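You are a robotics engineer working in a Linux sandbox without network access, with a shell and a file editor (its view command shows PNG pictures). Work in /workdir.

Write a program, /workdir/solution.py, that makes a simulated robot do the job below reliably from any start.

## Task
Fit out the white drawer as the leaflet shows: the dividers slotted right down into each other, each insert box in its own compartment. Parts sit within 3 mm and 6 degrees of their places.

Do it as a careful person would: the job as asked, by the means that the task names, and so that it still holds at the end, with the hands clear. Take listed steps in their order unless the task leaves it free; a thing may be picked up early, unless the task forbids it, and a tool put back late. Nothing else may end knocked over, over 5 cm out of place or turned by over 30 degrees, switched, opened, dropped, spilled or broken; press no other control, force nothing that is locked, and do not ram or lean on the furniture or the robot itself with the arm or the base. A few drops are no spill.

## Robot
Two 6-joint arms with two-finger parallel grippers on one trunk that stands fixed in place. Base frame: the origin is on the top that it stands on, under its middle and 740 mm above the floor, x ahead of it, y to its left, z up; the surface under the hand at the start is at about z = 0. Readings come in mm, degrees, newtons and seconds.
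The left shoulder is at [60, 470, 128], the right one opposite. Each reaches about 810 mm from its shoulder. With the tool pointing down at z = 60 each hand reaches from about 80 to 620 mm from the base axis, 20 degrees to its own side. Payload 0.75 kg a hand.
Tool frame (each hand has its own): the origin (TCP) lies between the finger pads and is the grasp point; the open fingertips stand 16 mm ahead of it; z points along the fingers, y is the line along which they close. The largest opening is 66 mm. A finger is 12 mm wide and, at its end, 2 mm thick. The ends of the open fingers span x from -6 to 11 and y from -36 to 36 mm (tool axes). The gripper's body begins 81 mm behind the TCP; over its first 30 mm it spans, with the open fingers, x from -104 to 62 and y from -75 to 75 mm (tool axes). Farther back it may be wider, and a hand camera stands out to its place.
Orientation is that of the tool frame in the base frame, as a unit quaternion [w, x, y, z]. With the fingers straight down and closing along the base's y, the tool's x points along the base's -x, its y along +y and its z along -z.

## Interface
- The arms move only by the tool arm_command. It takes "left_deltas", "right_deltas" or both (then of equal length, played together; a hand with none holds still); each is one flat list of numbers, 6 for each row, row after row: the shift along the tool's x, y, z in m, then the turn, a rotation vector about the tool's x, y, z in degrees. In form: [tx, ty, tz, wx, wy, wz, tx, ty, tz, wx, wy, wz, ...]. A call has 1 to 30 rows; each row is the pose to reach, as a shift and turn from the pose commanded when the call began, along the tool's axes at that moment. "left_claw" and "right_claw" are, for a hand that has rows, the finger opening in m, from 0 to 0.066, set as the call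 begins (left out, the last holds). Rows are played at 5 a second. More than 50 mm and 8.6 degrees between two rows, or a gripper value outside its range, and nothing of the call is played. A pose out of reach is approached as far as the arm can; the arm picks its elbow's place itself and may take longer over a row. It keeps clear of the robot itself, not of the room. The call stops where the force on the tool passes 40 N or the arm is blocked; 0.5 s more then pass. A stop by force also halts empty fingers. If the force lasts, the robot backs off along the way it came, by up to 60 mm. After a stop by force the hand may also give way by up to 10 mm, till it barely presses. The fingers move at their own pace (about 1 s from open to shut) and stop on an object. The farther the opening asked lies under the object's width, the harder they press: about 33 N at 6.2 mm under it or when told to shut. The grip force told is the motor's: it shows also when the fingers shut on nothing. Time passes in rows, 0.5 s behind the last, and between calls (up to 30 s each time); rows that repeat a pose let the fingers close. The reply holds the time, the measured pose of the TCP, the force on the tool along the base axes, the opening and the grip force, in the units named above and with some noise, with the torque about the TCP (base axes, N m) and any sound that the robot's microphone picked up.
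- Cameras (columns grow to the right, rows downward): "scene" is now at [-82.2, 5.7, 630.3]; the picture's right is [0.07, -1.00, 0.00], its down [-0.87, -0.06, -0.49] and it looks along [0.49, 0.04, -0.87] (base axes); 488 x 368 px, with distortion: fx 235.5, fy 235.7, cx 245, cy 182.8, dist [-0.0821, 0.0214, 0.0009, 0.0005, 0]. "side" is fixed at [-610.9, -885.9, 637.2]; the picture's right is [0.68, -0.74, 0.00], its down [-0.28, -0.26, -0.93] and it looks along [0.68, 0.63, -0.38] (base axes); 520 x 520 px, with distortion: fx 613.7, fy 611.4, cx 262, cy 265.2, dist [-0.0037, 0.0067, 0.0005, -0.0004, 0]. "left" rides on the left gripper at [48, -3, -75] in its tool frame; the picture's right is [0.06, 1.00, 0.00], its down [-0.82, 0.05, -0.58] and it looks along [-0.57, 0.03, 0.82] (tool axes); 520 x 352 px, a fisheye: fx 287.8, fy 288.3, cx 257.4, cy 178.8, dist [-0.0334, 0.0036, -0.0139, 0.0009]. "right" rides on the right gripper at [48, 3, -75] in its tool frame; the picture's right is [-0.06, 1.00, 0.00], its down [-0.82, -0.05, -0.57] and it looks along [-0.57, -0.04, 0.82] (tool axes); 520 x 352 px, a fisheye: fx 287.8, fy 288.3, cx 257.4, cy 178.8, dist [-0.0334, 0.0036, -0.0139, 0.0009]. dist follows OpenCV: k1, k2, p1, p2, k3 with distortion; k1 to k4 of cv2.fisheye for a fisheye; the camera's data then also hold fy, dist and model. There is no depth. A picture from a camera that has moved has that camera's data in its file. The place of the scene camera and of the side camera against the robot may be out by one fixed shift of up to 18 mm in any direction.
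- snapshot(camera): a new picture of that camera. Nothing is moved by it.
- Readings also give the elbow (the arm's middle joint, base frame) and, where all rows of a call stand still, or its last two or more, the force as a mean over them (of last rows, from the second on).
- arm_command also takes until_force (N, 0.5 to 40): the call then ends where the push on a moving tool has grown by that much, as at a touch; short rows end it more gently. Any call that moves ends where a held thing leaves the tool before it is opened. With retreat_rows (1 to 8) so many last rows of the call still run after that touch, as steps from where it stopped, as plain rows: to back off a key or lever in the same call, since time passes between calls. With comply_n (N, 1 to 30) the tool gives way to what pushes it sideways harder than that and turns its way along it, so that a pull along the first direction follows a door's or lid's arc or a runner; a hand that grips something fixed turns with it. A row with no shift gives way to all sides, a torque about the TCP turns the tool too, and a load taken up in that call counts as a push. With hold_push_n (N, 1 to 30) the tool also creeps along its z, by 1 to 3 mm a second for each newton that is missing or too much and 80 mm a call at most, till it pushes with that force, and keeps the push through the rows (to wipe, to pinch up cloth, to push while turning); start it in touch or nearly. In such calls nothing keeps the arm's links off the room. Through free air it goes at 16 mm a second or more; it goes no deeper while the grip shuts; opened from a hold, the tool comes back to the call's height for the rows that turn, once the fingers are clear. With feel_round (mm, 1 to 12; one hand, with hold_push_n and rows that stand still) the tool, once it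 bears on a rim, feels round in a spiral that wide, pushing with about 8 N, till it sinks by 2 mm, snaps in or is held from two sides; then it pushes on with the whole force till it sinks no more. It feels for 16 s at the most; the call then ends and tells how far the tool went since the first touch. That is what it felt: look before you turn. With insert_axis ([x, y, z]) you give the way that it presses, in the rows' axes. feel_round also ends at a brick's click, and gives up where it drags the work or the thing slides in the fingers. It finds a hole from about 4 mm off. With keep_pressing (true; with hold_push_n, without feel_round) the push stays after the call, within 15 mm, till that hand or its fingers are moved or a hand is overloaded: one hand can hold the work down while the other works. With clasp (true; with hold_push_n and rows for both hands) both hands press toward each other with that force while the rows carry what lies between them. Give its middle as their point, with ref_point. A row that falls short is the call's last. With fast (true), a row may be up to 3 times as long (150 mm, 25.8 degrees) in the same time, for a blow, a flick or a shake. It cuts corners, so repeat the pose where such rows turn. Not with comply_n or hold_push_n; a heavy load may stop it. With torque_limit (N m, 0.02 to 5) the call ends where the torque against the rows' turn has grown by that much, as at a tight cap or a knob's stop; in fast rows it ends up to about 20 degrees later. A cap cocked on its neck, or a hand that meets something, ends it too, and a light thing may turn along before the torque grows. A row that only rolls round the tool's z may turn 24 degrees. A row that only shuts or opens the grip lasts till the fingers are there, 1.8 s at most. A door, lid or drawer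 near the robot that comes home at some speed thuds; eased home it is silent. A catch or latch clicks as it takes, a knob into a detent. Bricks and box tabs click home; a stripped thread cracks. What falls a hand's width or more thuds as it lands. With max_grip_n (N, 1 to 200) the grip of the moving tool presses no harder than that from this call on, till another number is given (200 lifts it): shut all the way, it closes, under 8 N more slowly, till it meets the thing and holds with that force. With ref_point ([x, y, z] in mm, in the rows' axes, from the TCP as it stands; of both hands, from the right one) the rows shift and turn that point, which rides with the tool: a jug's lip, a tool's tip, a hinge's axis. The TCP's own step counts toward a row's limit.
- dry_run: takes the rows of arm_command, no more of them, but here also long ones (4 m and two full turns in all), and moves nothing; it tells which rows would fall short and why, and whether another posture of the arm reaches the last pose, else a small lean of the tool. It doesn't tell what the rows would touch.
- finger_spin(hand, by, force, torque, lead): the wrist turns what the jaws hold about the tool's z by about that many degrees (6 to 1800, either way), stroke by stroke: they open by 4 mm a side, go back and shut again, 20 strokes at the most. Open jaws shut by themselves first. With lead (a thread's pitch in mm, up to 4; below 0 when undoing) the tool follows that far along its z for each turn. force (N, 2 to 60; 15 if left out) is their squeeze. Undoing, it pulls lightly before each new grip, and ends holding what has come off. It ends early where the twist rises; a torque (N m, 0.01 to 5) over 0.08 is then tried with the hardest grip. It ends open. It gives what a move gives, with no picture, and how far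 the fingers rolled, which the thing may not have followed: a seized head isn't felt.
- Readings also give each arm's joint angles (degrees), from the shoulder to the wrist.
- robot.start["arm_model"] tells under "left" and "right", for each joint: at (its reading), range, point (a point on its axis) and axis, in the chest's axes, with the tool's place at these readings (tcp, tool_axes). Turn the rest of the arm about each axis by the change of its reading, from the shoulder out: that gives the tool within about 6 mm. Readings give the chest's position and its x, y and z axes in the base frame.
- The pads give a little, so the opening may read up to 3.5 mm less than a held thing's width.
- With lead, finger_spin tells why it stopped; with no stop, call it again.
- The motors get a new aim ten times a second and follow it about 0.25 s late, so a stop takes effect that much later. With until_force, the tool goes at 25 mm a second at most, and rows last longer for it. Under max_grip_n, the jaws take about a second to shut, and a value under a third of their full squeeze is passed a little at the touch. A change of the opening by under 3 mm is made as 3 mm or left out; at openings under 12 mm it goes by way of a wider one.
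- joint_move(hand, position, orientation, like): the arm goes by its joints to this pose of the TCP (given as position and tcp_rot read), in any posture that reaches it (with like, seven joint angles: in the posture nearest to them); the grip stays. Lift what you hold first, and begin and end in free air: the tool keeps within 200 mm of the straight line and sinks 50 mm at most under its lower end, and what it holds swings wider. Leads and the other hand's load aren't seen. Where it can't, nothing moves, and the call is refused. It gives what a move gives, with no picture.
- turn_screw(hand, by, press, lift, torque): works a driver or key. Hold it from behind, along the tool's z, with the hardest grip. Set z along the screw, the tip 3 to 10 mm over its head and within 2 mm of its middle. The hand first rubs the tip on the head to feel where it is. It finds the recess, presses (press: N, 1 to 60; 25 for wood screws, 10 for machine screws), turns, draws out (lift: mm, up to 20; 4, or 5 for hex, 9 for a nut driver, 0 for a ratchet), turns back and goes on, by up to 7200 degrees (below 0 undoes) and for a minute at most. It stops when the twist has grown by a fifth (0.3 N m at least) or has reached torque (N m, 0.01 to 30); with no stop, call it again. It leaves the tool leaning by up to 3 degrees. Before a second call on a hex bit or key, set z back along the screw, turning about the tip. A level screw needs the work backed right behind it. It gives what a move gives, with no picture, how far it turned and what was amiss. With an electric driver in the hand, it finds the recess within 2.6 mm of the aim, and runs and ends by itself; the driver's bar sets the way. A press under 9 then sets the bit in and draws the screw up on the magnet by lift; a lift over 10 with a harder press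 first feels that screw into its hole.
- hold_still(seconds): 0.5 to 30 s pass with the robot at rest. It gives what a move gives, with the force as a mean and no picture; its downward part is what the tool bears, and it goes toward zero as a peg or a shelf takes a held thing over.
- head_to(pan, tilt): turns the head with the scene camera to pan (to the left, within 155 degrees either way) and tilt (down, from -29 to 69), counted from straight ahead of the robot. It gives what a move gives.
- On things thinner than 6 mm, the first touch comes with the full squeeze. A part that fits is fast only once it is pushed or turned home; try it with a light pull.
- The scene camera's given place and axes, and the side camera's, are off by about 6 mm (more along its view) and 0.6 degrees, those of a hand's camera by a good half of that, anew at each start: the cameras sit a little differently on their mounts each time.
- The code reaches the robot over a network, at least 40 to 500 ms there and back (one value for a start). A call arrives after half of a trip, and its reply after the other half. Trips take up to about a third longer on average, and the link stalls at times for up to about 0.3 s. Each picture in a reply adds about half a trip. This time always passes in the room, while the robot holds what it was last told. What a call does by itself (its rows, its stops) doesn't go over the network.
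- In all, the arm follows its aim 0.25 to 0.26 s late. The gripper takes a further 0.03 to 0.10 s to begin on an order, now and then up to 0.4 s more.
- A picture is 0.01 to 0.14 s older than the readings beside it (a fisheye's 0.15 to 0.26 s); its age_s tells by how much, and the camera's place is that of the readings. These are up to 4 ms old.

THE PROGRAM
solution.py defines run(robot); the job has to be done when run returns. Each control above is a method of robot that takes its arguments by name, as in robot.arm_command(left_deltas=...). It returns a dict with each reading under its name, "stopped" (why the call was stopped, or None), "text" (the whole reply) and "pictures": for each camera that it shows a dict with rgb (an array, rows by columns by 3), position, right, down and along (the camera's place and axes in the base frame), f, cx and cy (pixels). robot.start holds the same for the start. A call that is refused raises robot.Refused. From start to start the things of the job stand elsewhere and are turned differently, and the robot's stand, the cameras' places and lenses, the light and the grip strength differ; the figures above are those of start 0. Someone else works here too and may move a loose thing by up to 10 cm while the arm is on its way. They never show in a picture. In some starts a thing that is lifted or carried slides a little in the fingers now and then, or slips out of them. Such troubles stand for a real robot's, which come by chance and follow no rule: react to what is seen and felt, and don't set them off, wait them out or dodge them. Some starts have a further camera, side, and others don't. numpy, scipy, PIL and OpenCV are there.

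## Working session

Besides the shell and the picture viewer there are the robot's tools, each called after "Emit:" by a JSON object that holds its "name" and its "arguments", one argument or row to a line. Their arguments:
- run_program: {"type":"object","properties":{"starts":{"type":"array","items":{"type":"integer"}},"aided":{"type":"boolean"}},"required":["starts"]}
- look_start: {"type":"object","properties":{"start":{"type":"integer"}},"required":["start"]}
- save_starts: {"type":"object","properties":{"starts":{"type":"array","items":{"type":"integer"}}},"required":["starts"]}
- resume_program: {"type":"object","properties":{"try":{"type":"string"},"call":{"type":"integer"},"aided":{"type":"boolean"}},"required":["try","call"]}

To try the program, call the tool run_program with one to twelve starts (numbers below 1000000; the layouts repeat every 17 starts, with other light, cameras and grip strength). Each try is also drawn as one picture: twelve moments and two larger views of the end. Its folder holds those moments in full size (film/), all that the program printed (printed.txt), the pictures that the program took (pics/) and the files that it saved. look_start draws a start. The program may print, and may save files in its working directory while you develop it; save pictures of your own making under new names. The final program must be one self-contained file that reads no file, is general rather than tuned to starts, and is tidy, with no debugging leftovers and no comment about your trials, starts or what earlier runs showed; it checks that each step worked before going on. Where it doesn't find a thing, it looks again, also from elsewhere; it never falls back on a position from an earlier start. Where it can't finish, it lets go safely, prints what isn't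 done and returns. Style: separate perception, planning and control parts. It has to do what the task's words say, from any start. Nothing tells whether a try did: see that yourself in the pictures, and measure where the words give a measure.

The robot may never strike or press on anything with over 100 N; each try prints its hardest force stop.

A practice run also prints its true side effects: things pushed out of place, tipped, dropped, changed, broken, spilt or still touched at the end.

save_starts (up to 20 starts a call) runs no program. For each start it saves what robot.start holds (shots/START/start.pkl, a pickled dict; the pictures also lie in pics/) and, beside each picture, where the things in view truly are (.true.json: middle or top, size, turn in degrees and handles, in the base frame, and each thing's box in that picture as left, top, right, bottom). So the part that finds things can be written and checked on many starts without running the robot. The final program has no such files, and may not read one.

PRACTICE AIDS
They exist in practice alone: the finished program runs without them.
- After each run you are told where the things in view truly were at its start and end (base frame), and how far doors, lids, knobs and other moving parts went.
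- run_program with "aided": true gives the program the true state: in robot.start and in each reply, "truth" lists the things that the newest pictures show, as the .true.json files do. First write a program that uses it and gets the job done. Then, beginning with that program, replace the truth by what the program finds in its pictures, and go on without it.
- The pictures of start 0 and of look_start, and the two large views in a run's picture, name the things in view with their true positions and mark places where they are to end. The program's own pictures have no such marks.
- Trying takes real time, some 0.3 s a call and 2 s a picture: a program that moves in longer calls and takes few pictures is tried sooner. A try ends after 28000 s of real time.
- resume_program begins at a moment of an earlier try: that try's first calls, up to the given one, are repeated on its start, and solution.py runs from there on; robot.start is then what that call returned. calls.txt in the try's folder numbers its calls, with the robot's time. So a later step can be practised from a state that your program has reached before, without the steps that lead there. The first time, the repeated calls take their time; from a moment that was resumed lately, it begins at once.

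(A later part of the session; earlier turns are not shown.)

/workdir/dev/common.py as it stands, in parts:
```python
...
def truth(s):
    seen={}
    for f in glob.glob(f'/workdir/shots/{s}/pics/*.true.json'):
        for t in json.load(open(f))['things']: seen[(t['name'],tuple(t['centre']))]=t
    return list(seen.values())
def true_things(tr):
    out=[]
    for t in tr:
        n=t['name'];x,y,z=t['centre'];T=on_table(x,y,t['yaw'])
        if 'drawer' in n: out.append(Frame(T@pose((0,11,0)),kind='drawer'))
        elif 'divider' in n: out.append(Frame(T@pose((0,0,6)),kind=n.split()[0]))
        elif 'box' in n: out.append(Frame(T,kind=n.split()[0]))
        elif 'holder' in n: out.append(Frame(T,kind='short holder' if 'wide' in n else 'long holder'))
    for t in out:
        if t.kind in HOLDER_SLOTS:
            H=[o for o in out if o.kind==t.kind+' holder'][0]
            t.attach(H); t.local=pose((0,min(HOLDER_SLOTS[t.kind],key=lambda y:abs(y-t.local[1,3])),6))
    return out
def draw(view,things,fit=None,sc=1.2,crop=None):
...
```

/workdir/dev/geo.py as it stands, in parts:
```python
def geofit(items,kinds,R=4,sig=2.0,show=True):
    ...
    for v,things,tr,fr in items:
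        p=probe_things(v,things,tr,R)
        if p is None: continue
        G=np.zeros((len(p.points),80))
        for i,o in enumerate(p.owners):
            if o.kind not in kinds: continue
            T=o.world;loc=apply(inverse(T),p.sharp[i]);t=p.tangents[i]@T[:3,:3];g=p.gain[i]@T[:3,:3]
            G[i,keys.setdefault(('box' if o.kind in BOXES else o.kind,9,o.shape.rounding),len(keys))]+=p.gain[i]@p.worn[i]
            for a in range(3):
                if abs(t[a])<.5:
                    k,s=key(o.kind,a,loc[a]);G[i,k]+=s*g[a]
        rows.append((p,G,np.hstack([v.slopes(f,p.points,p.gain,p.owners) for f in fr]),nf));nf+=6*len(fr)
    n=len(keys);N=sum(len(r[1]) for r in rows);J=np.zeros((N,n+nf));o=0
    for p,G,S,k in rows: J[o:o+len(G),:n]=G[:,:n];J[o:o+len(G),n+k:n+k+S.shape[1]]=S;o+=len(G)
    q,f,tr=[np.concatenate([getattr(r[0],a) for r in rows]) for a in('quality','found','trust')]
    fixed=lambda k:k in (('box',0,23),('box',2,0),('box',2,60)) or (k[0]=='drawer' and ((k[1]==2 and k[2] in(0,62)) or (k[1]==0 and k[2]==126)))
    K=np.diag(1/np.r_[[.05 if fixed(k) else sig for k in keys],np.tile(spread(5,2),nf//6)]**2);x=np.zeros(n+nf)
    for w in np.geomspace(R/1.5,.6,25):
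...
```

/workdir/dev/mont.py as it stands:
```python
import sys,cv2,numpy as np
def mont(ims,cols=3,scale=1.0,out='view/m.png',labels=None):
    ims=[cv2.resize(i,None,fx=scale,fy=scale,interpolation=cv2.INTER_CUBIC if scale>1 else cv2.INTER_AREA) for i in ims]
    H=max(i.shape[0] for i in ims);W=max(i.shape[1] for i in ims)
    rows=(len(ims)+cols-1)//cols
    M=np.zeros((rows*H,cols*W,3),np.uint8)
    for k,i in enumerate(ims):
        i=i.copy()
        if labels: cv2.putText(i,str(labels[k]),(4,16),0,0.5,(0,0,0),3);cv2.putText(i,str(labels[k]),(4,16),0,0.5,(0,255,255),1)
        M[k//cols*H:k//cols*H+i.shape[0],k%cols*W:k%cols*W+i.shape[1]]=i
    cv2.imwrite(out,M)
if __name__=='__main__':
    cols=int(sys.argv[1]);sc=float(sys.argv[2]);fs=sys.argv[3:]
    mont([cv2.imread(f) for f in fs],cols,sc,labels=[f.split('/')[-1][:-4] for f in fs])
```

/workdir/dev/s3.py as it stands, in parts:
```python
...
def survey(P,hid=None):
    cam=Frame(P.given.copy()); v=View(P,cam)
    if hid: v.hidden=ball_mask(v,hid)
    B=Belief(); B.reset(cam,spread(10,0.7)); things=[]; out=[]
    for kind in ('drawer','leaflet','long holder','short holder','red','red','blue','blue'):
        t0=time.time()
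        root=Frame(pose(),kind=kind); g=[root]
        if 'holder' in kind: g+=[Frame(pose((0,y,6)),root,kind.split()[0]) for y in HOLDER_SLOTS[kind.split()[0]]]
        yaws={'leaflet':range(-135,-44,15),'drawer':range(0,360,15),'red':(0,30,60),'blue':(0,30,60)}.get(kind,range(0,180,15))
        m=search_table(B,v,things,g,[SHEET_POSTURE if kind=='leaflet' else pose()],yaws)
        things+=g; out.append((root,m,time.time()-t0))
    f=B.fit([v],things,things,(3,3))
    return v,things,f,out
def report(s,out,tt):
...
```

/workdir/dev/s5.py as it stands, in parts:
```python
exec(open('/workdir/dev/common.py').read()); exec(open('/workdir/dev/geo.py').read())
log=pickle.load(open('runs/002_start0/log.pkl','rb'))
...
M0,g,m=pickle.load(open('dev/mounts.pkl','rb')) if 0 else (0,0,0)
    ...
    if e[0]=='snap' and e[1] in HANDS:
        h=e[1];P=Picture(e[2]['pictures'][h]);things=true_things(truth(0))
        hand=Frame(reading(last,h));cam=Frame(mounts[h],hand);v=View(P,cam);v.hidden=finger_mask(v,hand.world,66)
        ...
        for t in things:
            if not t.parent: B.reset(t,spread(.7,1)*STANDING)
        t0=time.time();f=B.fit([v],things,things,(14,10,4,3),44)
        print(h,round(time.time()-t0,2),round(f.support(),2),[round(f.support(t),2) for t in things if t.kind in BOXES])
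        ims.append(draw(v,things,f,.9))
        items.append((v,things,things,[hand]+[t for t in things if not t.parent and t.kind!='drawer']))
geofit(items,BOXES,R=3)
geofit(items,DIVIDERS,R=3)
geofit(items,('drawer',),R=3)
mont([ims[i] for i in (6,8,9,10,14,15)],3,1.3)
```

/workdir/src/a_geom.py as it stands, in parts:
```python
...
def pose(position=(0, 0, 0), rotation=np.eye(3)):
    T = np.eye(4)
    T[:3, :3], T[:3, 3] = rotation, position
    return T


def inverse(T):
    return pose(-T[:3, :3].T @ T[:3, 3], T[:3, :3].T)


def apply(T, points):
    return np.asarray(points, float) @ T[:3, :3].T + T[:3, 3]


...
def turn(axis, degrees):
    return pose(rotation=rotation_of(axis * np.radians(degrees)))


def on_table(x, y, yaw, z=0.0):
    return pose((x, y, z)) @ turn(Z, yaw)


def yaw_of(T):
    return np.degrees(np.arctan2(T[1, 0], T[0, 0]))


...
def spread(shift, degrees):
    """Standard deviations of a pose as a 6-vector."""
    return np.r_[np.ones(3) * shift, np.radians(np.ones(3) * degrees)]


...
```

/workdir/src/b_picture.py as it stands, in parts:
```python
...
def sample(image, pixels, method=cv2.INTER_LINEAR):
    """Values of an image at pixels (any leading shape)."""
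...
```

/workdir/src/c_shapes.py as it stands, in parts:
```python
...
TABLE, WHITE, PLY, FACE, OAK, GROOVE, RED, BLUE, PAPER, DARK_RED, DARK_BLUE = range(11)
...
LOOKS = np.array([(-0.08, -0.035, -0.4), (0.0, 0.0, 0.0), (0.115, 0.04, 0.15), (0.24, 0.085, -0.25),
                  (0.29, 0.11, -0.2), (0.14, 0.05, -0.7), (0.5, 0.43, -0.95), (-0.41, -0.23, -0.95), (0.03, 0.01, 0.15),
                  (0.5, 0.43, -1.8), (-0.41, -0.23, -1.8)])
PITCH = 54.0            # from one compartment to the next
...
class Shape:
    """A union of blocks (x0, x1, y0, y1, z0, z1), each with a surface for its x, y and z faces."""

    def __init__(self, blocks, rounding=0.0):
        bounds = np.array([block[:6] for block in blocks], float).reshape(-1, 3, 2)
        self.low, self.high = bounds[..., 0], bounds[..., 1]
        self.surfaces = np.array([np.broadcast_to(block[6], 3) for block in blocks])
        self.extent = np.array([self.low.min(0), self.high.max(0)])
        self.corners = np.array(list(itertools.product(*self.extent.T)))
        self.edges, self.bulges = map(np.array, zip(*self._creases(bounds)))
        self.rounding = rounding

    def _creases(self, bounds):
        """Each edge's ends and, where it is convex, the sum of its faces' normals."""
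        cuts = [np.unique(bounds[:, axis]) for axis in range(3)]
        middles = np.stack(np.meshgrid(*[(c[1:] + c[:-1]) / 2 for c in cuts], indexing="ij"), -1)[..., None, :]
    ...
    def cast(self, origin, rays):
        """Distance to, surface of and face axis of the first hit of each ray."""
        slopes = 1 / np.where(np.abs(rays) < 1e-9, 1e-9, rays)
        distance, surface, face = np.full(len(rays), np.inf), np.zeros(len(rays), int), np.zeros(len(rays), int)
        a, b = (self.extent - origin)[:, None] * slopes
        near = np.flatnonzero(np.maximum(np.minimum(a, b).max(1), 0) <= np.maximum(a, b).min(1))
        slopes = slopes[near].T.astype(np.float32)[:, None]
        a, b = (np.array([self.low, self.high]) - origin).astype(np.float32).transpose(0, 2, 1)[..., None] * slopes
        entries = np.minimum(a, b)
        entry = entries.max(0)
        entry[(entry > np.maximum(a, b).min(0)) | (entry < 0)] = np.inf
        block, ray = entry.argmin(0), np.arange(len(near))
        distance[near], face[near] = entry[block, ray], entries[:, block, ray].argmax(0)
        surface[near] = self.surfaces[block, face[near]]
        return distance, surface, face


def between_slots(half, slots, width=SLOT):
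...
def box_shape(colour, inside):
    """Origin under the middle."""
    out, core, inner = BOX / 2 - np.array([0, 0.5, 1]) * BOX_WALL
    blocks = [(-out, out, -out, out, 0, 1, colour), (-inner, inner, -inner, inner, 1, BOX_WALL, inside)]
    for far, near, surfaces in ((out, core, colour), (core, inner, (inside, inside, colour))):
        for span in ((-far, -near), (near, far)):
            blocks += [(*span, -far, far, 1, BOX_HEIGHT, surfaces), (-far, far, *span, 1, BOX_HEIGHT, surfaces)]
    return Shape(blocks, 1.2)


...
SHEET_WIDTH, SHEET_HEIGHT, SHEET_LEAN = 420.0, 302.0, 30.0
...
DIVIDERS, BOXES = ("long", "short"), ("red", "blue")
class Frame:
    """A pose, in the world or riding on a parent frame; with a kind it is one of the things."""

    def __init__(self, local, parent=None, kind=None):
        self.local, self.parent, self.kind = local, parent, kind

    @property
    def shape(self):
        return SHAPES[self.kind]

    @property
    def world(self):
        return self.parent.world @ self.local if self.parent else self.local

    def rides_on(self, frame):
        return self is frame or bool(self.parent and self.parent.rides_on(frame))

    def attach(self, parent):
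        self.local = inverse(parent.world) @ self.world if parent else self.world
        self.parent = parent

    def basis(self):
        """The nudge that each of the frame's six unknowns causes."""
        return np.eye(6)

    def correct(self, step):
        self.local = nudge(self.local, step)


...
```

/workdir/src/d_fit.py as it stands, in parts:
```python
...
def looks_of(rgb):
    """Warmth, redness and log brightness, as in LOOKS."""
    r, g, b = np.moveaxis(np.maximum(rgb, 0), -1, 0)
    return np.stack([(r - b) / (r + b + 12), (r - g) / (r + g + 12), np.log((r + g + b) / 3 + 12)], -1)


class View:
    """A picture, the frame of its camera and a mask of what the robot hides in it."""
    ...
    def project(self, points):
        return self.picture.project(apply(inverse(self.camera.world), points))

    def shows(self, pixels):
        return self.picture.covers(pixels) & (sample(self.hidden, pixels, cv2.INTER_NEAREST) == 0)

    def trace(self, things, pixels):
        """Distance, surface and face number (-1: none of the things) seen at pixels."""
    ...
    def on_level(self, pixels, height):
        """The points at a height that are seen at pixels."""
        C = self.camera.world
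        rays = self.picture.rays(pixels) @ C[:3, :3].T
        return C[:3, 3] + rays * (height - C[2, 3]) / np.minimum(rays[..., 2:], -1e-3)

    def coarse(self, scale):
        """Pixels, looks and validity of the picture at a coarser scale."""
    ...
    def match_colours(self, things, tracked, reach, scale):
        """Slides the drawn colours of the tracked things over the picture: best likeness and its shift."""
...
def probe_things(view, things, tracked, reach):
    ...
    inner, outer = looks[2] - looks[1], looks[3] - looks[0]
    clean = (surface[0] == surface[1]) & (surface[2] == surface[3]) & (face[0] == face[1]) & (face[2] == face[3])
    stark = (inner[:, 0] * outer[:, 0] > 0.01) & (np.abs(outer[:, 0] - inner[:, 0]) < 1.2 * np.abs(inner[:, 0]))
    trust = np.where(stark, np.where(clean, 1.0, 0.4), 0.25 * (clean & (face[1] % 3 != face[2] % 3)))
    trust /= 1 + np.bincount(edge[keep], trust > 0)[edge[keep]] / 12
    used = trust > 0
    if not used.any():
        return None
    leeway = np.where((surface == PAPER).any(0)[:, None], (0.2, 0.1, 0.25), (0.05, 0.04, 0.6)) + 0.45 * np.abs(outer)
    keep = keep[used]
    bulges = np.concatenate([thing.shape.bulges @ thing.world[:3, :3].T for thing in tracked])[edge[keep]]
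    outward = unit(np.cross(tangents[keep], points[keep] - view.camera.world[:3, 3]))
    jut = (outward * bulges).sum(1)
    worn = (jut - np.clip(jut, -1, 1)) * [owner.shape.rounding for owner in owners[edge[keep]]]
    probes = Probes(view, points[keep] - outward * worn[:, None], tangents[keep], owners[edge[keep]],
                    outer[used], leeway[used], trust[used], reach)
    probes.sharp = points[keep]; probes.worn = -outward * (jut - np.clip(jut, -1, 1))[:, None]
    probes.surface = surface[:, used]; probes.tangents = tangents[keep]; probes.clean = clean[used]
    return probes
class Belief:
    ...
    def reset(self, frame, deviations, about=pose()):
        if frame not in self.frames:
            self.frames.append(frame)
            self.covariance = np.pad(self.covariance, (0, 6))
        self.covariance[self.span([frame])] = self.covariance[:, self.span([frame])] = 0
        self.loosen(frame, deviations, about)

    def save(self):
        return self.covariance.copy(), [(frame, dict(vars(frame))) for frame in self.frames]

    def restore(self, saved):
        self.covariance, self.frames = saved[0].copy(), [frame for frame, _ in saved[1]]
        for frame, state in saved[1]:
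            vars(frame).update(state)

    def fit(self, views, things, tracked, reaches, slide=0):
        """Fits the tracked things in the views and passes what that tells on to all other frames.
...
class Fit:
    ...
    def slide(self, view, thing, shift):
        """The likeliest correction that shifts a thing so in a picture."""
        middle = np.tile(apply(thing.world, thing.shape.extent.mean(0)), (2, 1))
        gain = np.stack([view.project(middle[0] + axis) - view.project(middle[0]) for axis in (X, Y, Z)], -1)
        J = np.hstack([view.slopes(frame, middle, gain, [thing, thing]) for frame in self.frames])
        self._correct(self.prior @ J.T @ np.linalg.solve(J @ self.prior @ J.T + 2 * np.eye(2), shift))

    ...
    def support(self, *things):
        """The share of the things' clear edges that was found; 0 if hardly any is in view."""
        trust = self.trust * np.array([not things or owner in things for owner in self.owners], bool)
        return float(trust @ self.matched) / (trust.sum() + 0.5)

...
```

View /workdir/view/m.png

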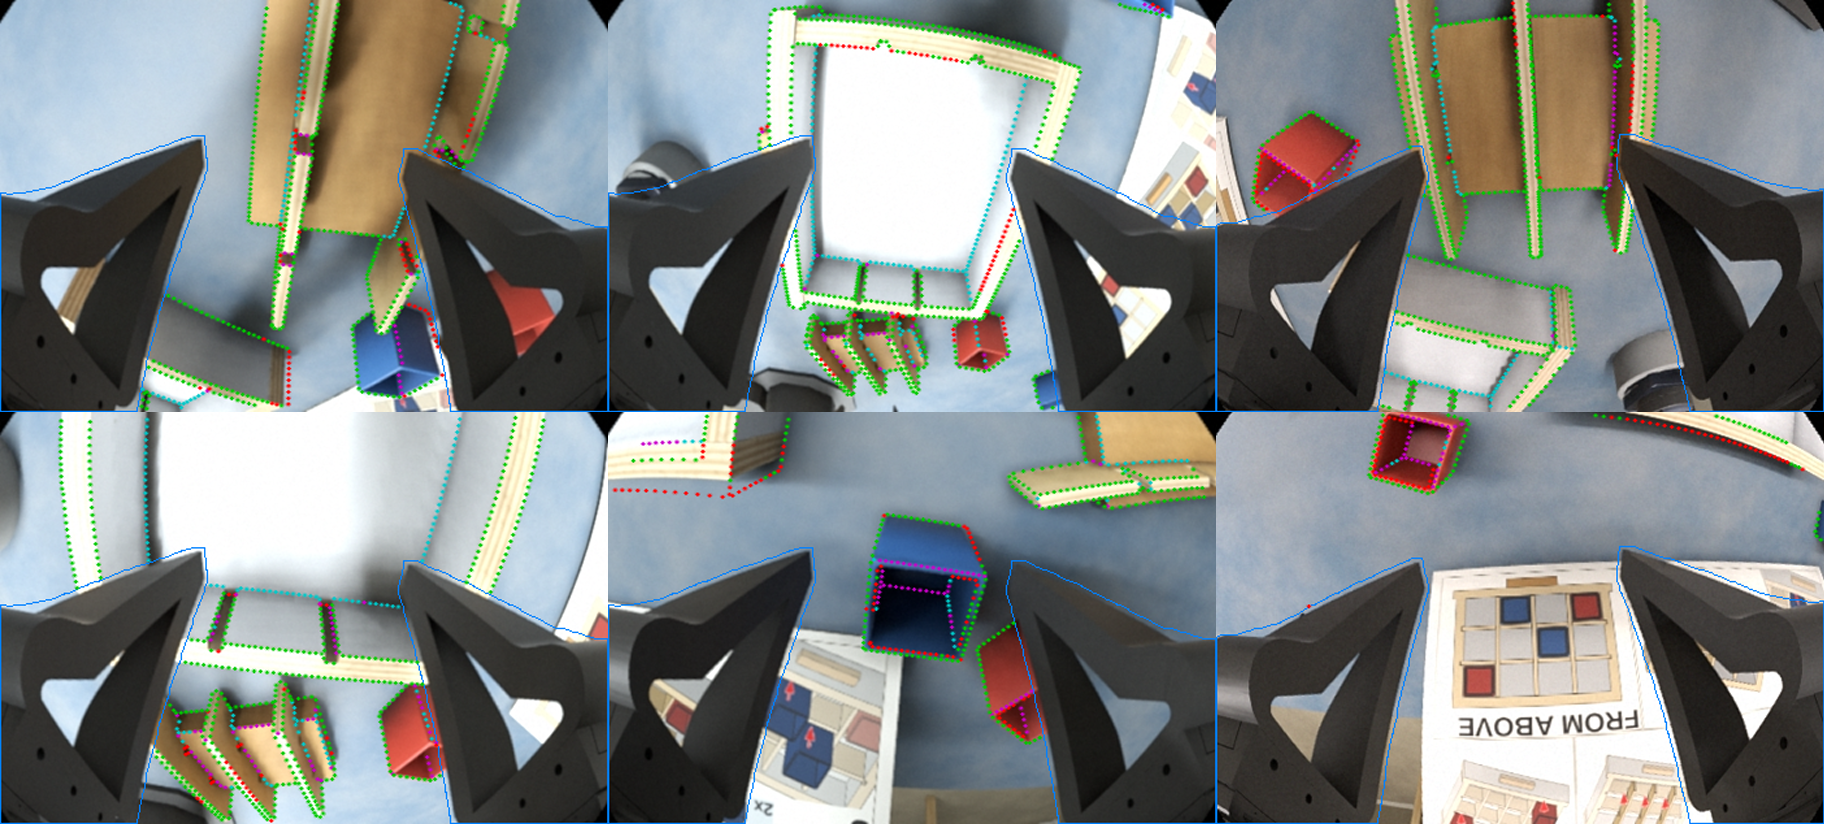

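```bash
cd /workdir && python - <<'EOF'
s=open('dev/s5.py').read()
s=s.replace("spread(.7,1)","spread(3,2)").replace("things=true_things(truth(0))","things=true_things(truth(0));T0=[t.world for t in things]")
s=s.replace("[round(f.support(t),2) for t in things if t.kind in BOXES])","*['%s %.2f %s'%(t.kind[:2],f.support(t),np.round(np.r_[(t.world-a)[:2,3],yaw_of(inverse(a)@t.world)],1)) for t,a in zip(things,T0) if not t.parent and f.support(t)>0])")
open('dev/s5.py','w').write(s)
EOF
python dev/s5.py
```

```text
[[-175. -104.    0.    2. -175. -105. -175.]
 [ 175.   70.    0.  178.  175.  126.  175.]]
left 0.17 0.99 dr 0.97 [-1.3  0.   1. ] re 0.95 [ 1.7 -0.7  0.4] lo 0.97 [-0.5  0.8  0.2]
right 0.22 0.94 dr 0.97 [-2.  -0.   0.5] sh 0.96 [ 1.1 -0.4 -0.2] lo 0.94 [ 0.7 -0.3 -0.1]
left 0.17 0.92 dr 0.77 [-0.   0.   0.7] re 0.94 [ 1.3 -0.6 -2.4] lo 0.97 [-1.   0.7  0.3]
right 0.21 0.94 dr 0.98 [-2.   0.   0.5] sh 0.97 [ 0.9 -0.7 -0.3] lo 0.92 [0.8 0.  0.4]
left 0.19 0.88 dr 0.94 [-3.4 -0.1  0.1] bl 0.53 [2.  0.5 4. ] lo 0.92 [ 1.3 -0.2 -0.1]
right 0.2 0.93 dr 0.96 [-1.3 -1.5  0.9] re 0.92 [-0.   0.1  2.6] bl 0.97 [ 1.3  2.3 -6. ] lo 0.95 [-0.6 -1.1  0.6]
left 0.18 0.86 dr 0.94 [-3.5  0.2  0.2] bl 0.55 [1.6 0.8 4.3] lo 0.96 [ 1.6 -0.6 -0.1]
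right 0.19 0.91 dr 0.95 [-1.1 -0.7  0.9] bl 0.95 [ 1.8  0.1 -0.7] lo 0.96 [-0.8  0.4  0.6]
left 0.22 0.89 dr 0.86 [-2.9  2.1  0.2] re 0.79 [ 0.5 -2.9  2.2] bl 0.93 [ 2.4 -4.   0.5] bl 0.77 [1.7 3.1 0.5] sh 0.91 [-1.5  1.5 -0.7]
right 0.22 0.94 dr 0.99 [-1.1 -0.7  0.1] re 0.70 [ 0.8  0.6 -1.8] sh 0.97 [ 0.  -0.2 -0.6]
left 0.25 0.9 dr 0.95 [-0.1  0.8 -0.6] re 0.92 [ 1.8 -1.9  2.8] sh 0.87 [-1.9  0.9 -1.3]
right 0.17 0.94 dr 0.91 [-1.7  1.3 -0.6] re 0.84 [2.1 0.6 1.6] bl 0.93 [-0.4 -1.8  0.1] sh 0.97 [-0.3 -0.6  0.1]
left 0.18 0.9 dr 0.91 [-1.9  0.4  0.4] re 0.82 [ 0.4 -2.7 -0.7] bl 0.89 [0.6 1.8 0.8] lo 0.95 [0.8 0.8 0.1]
right 0.16 0.93 dr 0.87 [-5.   0.5 -1.6] re 0.94 [11.3  3.9 -1.7] bl 0.87 [-2.8 -1.6  0. ] sh 0.90 [-3.4 -2.7  0.4]
left 0.15 0.82 dr 0.40 [ 2.2 -1.3 -0.6] re 0.87 [ 0.6  0.3 -2.5] bl 0.77 [-1.  -0.2 -1.6] lo 0.96 [-1.2  1.9 -0.6]
right 0.09 0.73 dr 0.53 [ 2.6  0.3 -0.1] re 0.82 [-0.7 -3.3 -0.4] bl 0.90 [-1.5  2.  -0.3]
rms 0.34350996158457375

 ('box', 0) 20.0->19.69(0.18)  23.0->22.87(0.05)  
 ('box', 2) 0.0->-0.07(0.05)  3.0->4.35(0.84)  60.0->60.07(0.05)  
 ('box', 9) 1.2->3.87(0.35)  
rms 0.31349967093257836

 ('long', 0) 3.5->3.58(0.05)  50.5->50.44(0.05)  57.5->57.94(0.06)  109.0->108.92(0.11)  
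 ('long', 1) 3.0->2.80(0.02)  
 ('long', 2) -0.0->0.67(0.12)  22.5->21.45(0.09)  45.0->44.75(0.07)  
 ('long', 9) 0.0->-0.31(0.10)  
 ('short', 0) 23.5->23.30(0.16)  30.5->30.91(0.13)  77.0->76.69(0.08)  
 ('short', 1) 3.0->2.75(0.03)  
 ('short', 2) 0.0->1.00(0.15)  22.5->20.93(0.26)  45.0->44.38(0.10)  
 ('short', 9) 0.0->-1.07(0.16)  
rms 0.3292256574333582

 ('drawer', 0) 40.0->39.43(0.09)  105.0->105.71(0.11)  110.0->110.68(0.16)  120.0->120.21(0.11)  126.0->126.00(0.05)  
 ('drawer', 1) -109.0->-108.97(0.52)  -93.0->-93.31(0.51)  -78.0->-78.54(0.51)  -30.5->-30.74(0.51)  -23.5->-23.84(0.51)  23.5->23.44(0.51)  30.5->30.31(0.51)  78.0->78.26(0.51)  93.0->93.16(0.51)  
 ('drawer', 2) 0.0->0.01(0.05)  8.0->8.41(0.16)  33.0->35.21(0.84)  43.0->42.63(0.22)  58.0->57.56(0.11)  62.0->61.99(0.05)  
 ('drawer', 9) 0.0->-1.06(0.16)  
```

View /workdir/view/m.png

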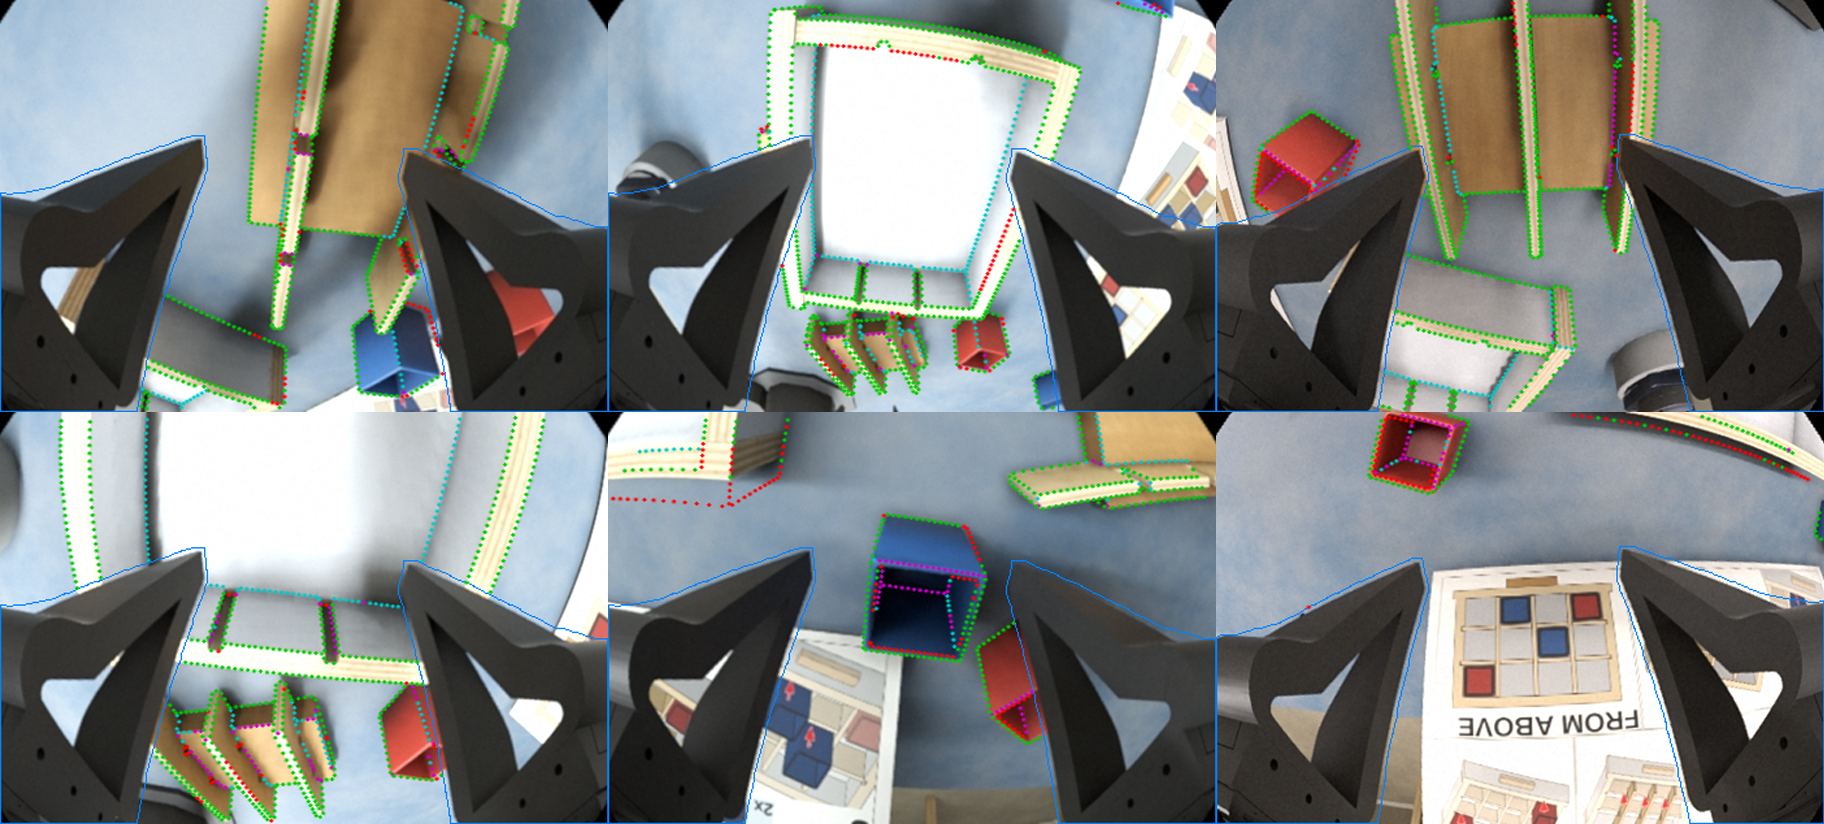

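```bash
cd /workdir && sed -i 's/pose((0,11,0))/pose((0,8,0))/' dev/common.py && python - <<'EOF'
s=open('dev/s5.py').read()
s=s.replace("spread(3,2)","spread(.7,.7)").replace("ims.append(draw(v,things,f,.9))","ims.append(draw(v,things,f,4))").replace("mont([ims[i] for i in (6,8,9,10,14,15)],3,1.3)","mont([ims[14][250:900,800:1450],ims[15][0:600,350:1000],ims[9][250:850,0:650],ims[6][900:1408,1000:1600]],2)")
s=s.replace("geofit(items,DIVIDERS,R=3)\ngeofit(items,('drawer',),R=3)\n","")
open('dev/s5.py','w').write(s)
EOF
python dev/s5.py | tail -14
```

```text
right 0.19 0.91 dr 0.95 [-0.4 -0.4  0.5] bl 0.95 [ 1.  -0.4 -0.3] lo 0.96 [-0.7  0.7  0.2]
left 0.22 0.89 dr 0.87 [0.2 0.2 0.2] re 0.75 [ 0.4 -1.4  0.9] bl 0.93 [ 0.5 -0.5  0.1] bl 0.75 [0.  1.5 0.4] sh 0.91 [-1.   0.3 -0.6]
right 0.22 0.94 dr 0.99 [ 0.3 -0.9  0.3] re 0.70 [ 0.1  1.1 -0.6] sh 0.97 [-0.4 -0.3 -0.4]
left 0.22 0.9 dr 0.95 [-0.5  0.2  0.3] re 0.95 [ 1.7 -0.4  0.1] sh 0.85 [-1.2  0.1 -0.4]
right 0.17 0.93 dr 0.91 [-0.4  0.6 -0.2] re 0.77 [1.  0.8 0.7] bl 0.93 [-0.2 -0.6 -0. ] sh 0.97 [-0.5 -0.7  0.3]
left 0.19 0.89 dr 0.89 [ 0.5 -0.1  0.4] re 0.81 [-0.4 -2.  -0.4] bl 0.89 [-0.1  1.6  0.4] lo 0.95 [0.1 0.6 0.1]
right 0.19 0.89 dr 0.87 [-0.5  0.8 -0.1] re 0.47 [ 0.5 -0.8 -0.5] bl 0.87 [-0.1 -0.   0. ] sh 0.90 [ 0.1 -0.   0.2]
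left 0.18 0.87 dr 0.69 [-1.2 -1.9  0.4] re 0.86 [ 1.2  1.3 -1.2] bl 0.76 [ 0.8  0.2 -0.9] lo 0.96 [-0.8  0.6  0.1]
right 0.11 0.84 dr 0.85 [-0.4  0.  -1. ] re 0.82 [ 0.4 -0.6 -0.6] bl 0.90 [0.  0.5 0. ]
rms 0.34322093311436497

 ('box', 0) 20.0->19.57(0.18)  23.0->22.86(0.05)  
 ('box', 2) 0.0->-0.07(0.05)  3.0->4.72(0.84)  60.0->60.07(0.05)  
 ('box', 9) 1.2->4.33(0.35)  
```

View /workdir/view/m.png

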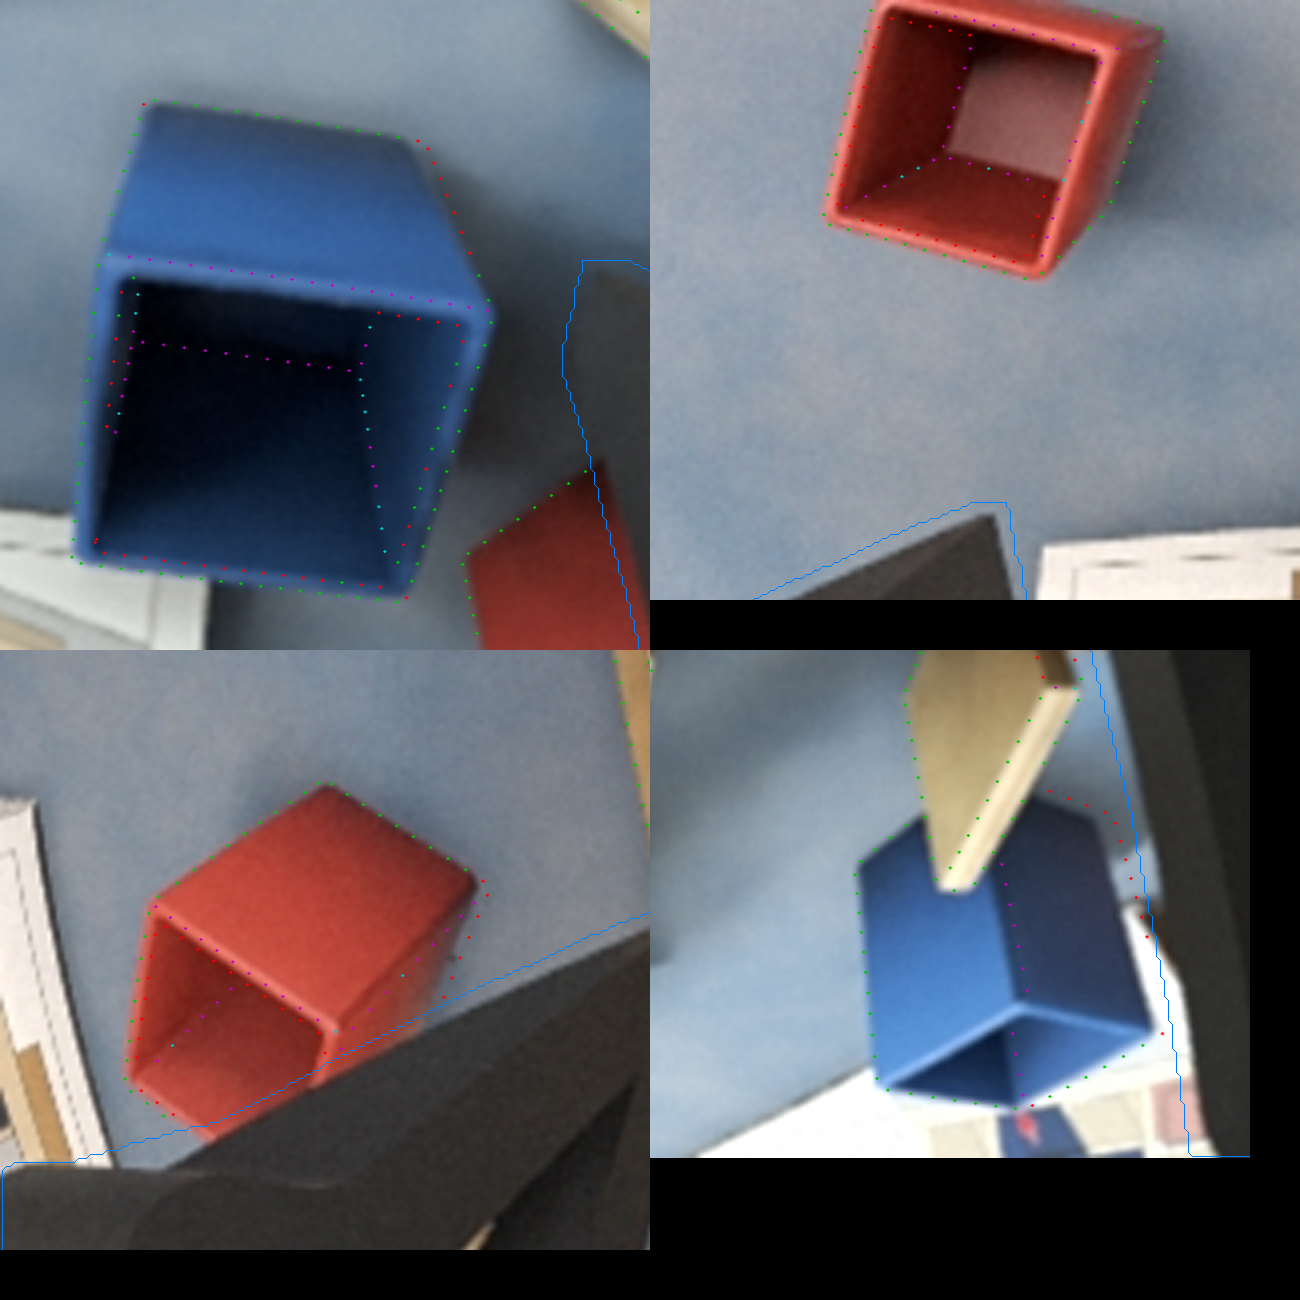

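```bash
cd /workdir && python - <<'EOF'
p='src/c_shapes.py'; s=open(p).read()
s=s.replace('''each with a surface for its x, y and z faces."""

    def __init__(self, blocks, rounding=0.0):
''','''each with a surface for its x, y and z faces.

    Its edges may be rounded, and it may taper to `foot` times its width at z = 0.
    """

    def __init__(self, blocks, rounding=0.0, foot=1.0):
''')
s=s.replace('''        self.rounding = rounding
''','''        self.rounding, self.foot, self.flare = rounding, foot, (1 - foot) / self.extent[1, 2]
        self.edges *= foot / (1 - self.flare * self.edges[..., 2:])
''')
s=s.replace('''        slopes = 1 / np.where(np.abs(rays) < 1e-9, 1e-9, rays)
''','''        scale, growth = self.foot + self.flare * origin[2], self.flare * rays[:, 2]
        origin = origin / scale
        rays = rays - growth[:, None] * origin          # a projective map takes the taper out
        slopes = 1 / np.where(np.abs(rays) < 1e-9, 1e-9, rays)
''')
s=s.replace('''        surface[near] = self.surfaces[block, face[near]]
        return distance, surface, face''','''        surface[near] = self.surfaces[block, face[near]]
        hit = np.isfinite(distance)
        distance[hit] *= scale / (1 - growth[hit] * distance[hit])
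        return distance, surface, face''')
s=s.replace("return Shape(blocks, 1.2)","return Shape(blocks, rounding=1.2, foot=0.91)")
open(p,'w').write(s)
p='src/d_fit.py'; s=open(p).read()
s=s.replace('''(0.05, 0.04, 0.6)) + 0.45 * np.abs(outer)
''','''(0.05, 0.04, 0.6)) + 0.45 * np.abs(outer)
    leeway[(np.abs(looks[..., 1]) > 0.2).all(0), :2] += 0.2        # strong colours change with the light
''')
open(p,'w').write(s)
p='dev/geo.py'; s=open(p).read()
s=s.replace("            for a in range(3):\n","            if o.kind in BOXES:\n                G[i,keys.setdefault(('box',8,o.shape.foot*23),len(keys))]+=g[:2]@loc[:2]/23*(1-loc[2]/60)\n                loc=loc/(o.shape.foot+o.shape.flare*loc[2])\n            for a in range(3):\n")
open(p,'w').write(s)
EOF
python dev/s5.py | tail -14; python dev/s3.py
```

```text
left 0.32 0.91 dr 0.87 [0.3 0.2 0.3] re 0.97 [ 0.  -0.4  0.5] bl 0.93 [ 0.3 -0.4  0.1] bl 0.93 [-0.1  0.5  0.1] sh 0.91 [-0.5  0.1 -0.5]
right 0.33 0.96 dr 0.99 [ 0.1 -0.3  0.4] re 0.91 [-0.1  0.1 -0.1] sh 0.97 [ 0.   0.2 -0.2]
left 0.28 0.9 dr 0.95 [0.1 0.1 0.2] re 0.96 [ 0.5 -0.   1.1] sh 0.87 [-0.6 -0.1 -0.4]
right 0.17 0.96 dr 0.91 [0.  0.3 0.1] re 0.96 [-0.1 -0.2  0.6] bl 0.93 [-0.3  0.1 -0. ] sh 0.97 [ 0.3 -0.1  0.1]
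left 0.18 0.9 dr 0.89 [ 0.4 -0.3  0.4] re 0.95 [-0.3  0.2  0.2] bl 0.86 [-0.3 -0.3  0.4] lo 0.95 [0.2 0.4 0.1]
right 0.16 0.93 dr 0.87 [-0.2  0.1 -0.1] re 0.94 [ 0.8 -0.1  0.5] bl 0.87 [-0.2  0.1  0. ] sh 0.90 [-0.5 -0.1 -0.2]
left 0.16 0.94 dr 0.79 [-0.4 -0.9  0.4] re 0.97 [ 0.7  0.4 -0.5] bl 0.90 [ 0.1  0.1 -0.7] lo 0.94 [-0.4  0.4  0.1]
right 0.1 0.92 dr 0.84 [-0.6  0.  -0.5] re 0.95 [ 0.5  0.6 -0. ] bl 0.76 [ 0.1 -0.7  0. ]
rms 0.33944026338149574

 ('box', 0) 20.0->19.81(0.12)  23.0->22.85(0.04)  
 ('box', 2) 0.0->-0.06(0.05)  3.0->2.88(0.63)  60.0->60.05(0.05)  
 ('box', 8) 20.93->21.36(0.11)  
 ('box', 9) 1.2->2.29(0.30)  
17 dr 0.80/0.98 11 1 (2.9s) | le 0.51/0.99 (1.5s) | lo 0.90/0.99 10 1 (1.1s) | sh 0.84/0.96 12 1 (1.2s) | re 0.86/0.96 13 1 (0.6s) | re 0.85/0.96 13 1 (0.6s) | bl 0.81/0.96 15 1 (0.6s) | bl 0.79/0.95 15 1 (0.6s)
20 dr 0.79/0.99 11 0 (3.3s) | le 0.41/0.99 (1.8s) | lo 0.92/0.99 12 0 (1.5s) | sh 0.88/0.98 10 -0 (1.9s) | re 0.86/0.97 10 -0 (0.7s) | re 0.86/0.97 10 -0 (0.7s) | bl 0.80/0.97 9 3 (0.7s) | bl 0.79/0.95 12 1 (0.7s)
25 dr 0.80/0.98 3 -0 (2.8s) | le 0.59/0.99 (1.4s) | lo 0.89/0.99 3 -1 (1.1s) | sh 0.85/0.99 6 -1 (1.2s) | re 0.84/0.95 3 -4 (0.6s) | re 0.84/0.96 6 -0 (0.6s) | bl 0.80/0.96 8 0 (0.6s) | bl 0.79/0.96 2 -2 (0.6s)
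28 dr 0.73/0.98 1 -0 (3.1s) | le 0.38/0.96 (1.7s) | lo 0.87/0.96 5 -1 (1.5s) | sh 0.86/0.99 1 -0 (1.5s) | re 0.85/0.96 2 0 (0.6s) | re 0.85/0.96 2 1 (0.7s) | bl 0.80/0.94 5 0 (0.6s) | bl 0.67/0.90 2 1 (0.7s)
30 dr 0.65/0.97 11 -0 (2.9s) | le 0.63/0.96 (1.5s) | lo 0.87/0.99 8 0 (1.0s) | sh 0.83/0.97 11 -0 (1.2s) | re 0.83/0.96 8 1 (0.6s) | re 0.81/0.94 7 1 (0.6s) | bl 0.77/0.95 10 -2 (0.6s) | bl 0.76/0.96 15 0 (0.6s)
32 dr 0.70/0.98 5 0 (3.2s) | le 0.39/0.99 (1.6s) | lo 0.92/0.99 4 0 (1.4s) | sh 0.89/0.99 9 1 (1.8s) | re 0.85/0.96 4 2 (0.9s) | re 0.84/0.96 4 2 (0.8s) | bl 0.77/0.96 3 -0 (0.6s) | bl 0.24/0.38 258 -7 (0.7s)
```

```bash
cd /workdir && sed -i 's/rounding=1.2, foot=0.91/rounding=1.8, foot=0.925/' src/c_shapes.py && cat > src/f_survey.py <<'EOF'


# ======================================================================
# Perception: finding things on the table and reading the leaflet
# ======================================================================

STANDING = np.array([1, 1, 0.002, 0.002, 0.002, 1])      # what may vary of a thing that stands on a level top
PLAN_CENTRE, PLAN_SCALE = np.array([126.3, 0, 69.7]), 0.514      # the plan from above, on the leaflet
COMPARTMENTS = [(PITCH * (column - 1.5), PITCH * (row - 1)) for row in range(3) for column in range(4)]
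# For each kind: how it may stand on the table, and the turns worth trying.
STANCES = {"drawer": ([pose()], range(0, 360, 15)), "leaflet": ([turn(X, -SHEET_LEAN)], range(-135, -44, 15)),
           "long holder": ([pose()], range(0, 180, 15)), "short holder": ([pose()], range(0, 180, 15)),
           "red": ([pose()], range(0, 90, 30)), "blue": ([pose()], range(0, 90, 30))}


def explained(view, things):
    """Mask of the pixels that show known things, but for the leaflet's foot: things may stand before that."""
    pixels = view.coarse(2)[0]
    distance, surface, _ = view.trace(things, pixels)
    low = distance > np.linalg.norm(view.on_level(pixels, 15.0) - view.camera.world[:3, 3], axis=-1)
    mask = np.isfinite(distance) & ~((surface == PAPER) & low)
    return cv2.dilate(cv2.resize(mask.astype(np.uint8), tuple(view.picture.size)), np.ones((3, 3), np.uint8))


def search_table(belief, view, others, group):
    """Looks all over the table for group[0], with what rides on it, and leaves it at its likeliest place.

    Gives the share of its edges that were found there.
    """
    root, things = group[0], others + group
    postures, yaws = STANCES[root.kind]
    scale, change = 2 if root.kind in BOXES + DIVIDERS else 4, yaws.step / 3
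    rest = View(view.picture, view.camera, view.hidden | explained(view, others))

    def slid(spot, seen, drawn, reach, scale):
        x, y, yaw, posture = spot
        root.local = on_table(x, y, yaw) @ postures[posture]
        likeness, shift = seen.match_colours(drawn, group, reach, scale)
        dx, dy, _ = view.on_level(view.project(root.middle) + shift, root.middle[2]) - root.middle
        taken = any(other.contains(root.middle + (dx, dy, 0)) for other in others if other.kind == root.kind)
        return 0.0 if taken else likeness, (x + dx, y + dy, yaw, posture)

    def leading(tries, count):
        kept = []
        for _, new in sorted(tries, reverse=True):
            if all(new[2:] != old[2:] or np.hypot(new[0] - old[0], new[1] - old[1]) > 30 for old in kept[:count]):
                kept.append(new)
        return kept[:count]

    spots = itertools.product((130, 330, 530), range(-400, 401, 200), yaws, range(len(postures)))
    spots = leading([slid(spot, rest, group, 48, scale) for spot in spots], 12)
    spots = [slid(spot, view, things, 8, scale)[1] for spot in spots]
    spots = leading([slid((x, y, yaw + turned, posture), view, things, 8, scale // 2)
                     for x, y, yaw, posture in spots for turned in (-change, 0, change)], 6)
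    start, results = belief.save(), []
    for x, y, yaw, posture in spots:
        belief.restore(start)
        root.local = on_table(x, y, yaw) @ postures[posture]
        belief.reset(root, spread(8, change) * STANDING, inverse(postures[posture]))
        support = belief.fit([view], things, group, (6, 3, 3)).support()
        results.append((support * view.match_colours(things, group, 0, 1)[0], support, belief.save()))
    merit, support, best = max(results, key=lambda result: result[0])
    belief.restore(best)
    return merit, support


def read_plan(view, things, leaflet):
    """The compartments (x, y in the drawer) that the plan gives to each colour, or None if it can't be read."""
    patch = np.array(list(itertools.product((-5, 0, 5), [0], (-5, 0, 5))))
    centres = PLAN_CENTRE + PLAN_SCALE * np.insert(COMPARTMENTS, 1, 0, axis=1)
    pixels = view.project(apply(leaflet.world, centres[:, None] + patch))
    shown = view.shows(pixels) & (view.trace(things, pixels)[1] == PAPER)
    colours = looks_of(sample(view.picture.rgb, pixels))[..., :2]
    colours -= np.median(colours, (0, 1))
    plan = {}
    for kind, surface in zip(BOXES, (RED, BLUE)):
        share = colours @ LOOKS[surface, :2] / (LOOKS[surface, :2] ** 2).sum()
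        votes = ((share > 0.35) & shown).sum(1)
        plan[kind] = [place for place, vote, seen in zip(COMPARTMENTS, votes, shown.sum(1)) if vote > seen / 2]
    return plan if all(len(places) == 2 for places in plan.values()) else None
EOF
python - <<'EOF'
p='src/c_shapes.py'; s=open(p).read()
s=s.replace('''    def rides_on(self, frame):''','''    @property
    def middle(self):
        return apply(self.world, self.shape.extent.mean(0))

    def contains(self, point):
        inside = apply(inverse(self.world), point)
        return bool(np.all((inside > self.shape.extent[0]) & (inside < self.shape.extent[1])))

    def rides_on(self, frame):''')
open(p,'w').write(s)
p='src/d_fit.py'; s=open(p).read()
s=s.replace("np.tile(apply(thing.world, thing.shape.extent.mean(0)), (2, 1))","np.tile(thing.middle, (2, 1))")
open(p,'w').write(s)
p='dev/s3.py'; s=open(p).read()
s=s.replace(",[SHEET_POSTURE if kind=='leaflet' else pose()],yaws","").replace("    return v,things,f,out","    print(read_plan(v,things,things[1]))\n    return v,things,f,out")
open(p,'w').write(s)
EOF
python dev/s3.py
```

```text
{'red': [(-81.0, -54.0), (81.0, 54.0)], 'blue': [(27.0, -54.0), (-27.0, 0.0)]}
17 dr 0.80/0.98 14 1 (2.9s) | le 0.51/0.99 (1.4s) | lo 0.90/0.99 12 1 (1.1s) | sh 0.84/0.96 16 1 (1.2s) | re 0.86/0.96 17 1 (0.6s) | re 0.84/0.96 13 -1 (0.7s) | bl 0.80/0.96 19 2 (0.6s) | bl 0.80/0.96 13 2 (0.6s)
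{'red': [(-81.0, -54.0), (81.0, 54.0)], 'blue': [(27.0, -54.0), (-27.0, 0.0)]}
20 dr 0.79/0.99 10 0 (3.3s) | le 0.41/0.99 (1.9s) | lo 0.92/0.99 13 0 (1.5s) | sh 0.88/0.98 10 -0 (1.7s) | re 0.86/0.97 10 -1 (0.7s) | re 0.84/0.97 11 -0 (0.7s) | bl 0.80/0.97 8 2 (0.7s) | bl 0.78/0.95 11 1 (0.8s)
{'red': [(-81.0, -54.0), (81.0, 54.0)], 'blue': [(27.0, -54.0), (-27.0, 0.0)]}
25 dr 0.80/0.98 2 -0 (3.0s) | le 0.59/0.99 (1.6s) | lo 0.89/0.99 3 -1 (1.2s) | sh 0.85/0.99 5 -1 (1.3s) | re 0.84/0.97 5 -1 (0.7s) | re 0.84/0.95 4 -4 (0.7s) | bl 0.79/0.96 8 0 (0.7s) | bl 0.78/0.96 2 -2 (0.7s)
{'red': [(-81.0, -54.0), (81.0, 54.0)], 'blue': [(27.0, -54.0), (-27.0, 0.0)]}
28 dr 0.73/0.98 2 -0 (3.2s) | le 0.38/0.96 (1.8s) | lo 0.87/0.96 6 -1 (1.6s) | sh 0.86/0.99 2 -0 (1.5s) | re 0.85/0.96 3 0 (0.7s) | re 0.76/0.89 2 -1 (0.8s) | bl 0.84/0.96 2 1 (0.8s) | bl 0.79/0.94 4 1 (0.9s)
{'red': [(-81.0, -54.0), (81.0, 54.0)], 'blue': [(27.0, -54.0), (-27.0, 0.0)]}
30 dr 0.65/0.97 9 -0 (3.3s) | le 0.63/0.96 (1.6s) | lo 0.87/0.99 7 -0 (1.2s) | sh 0.83/0.97 10 -0 (1.2s) | re 0.83/0.96 6 1 (0.7s) | re 0.81/0.94 12 2 (0.7s) | bl 0.78/0.96 9 -2 (0.6s) | bl 0.76/0.96 13 -1 (0.7s)
{'red': [(-81.0, -54.0), (81.0, 54.0)], 'blue': [(27.0, -54.0), (-27.0, 0.0)]}
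32 dr 0.70/0.98 6 0 (3.6s) | le 0.39/0.99 (2.2s) | lo 0.92/0.99 5 0 (1.9s) | sh 0.89/0.99 11 1 (1.7s) | re 0.85/0.96 3 2 (0.7s) | re 0.83/0.97 8 -0 (0.8s) | bl 0.81/0.95 5 -0 (0.7s) | bl 0.77/0.96 3 2 (0.8s)
```

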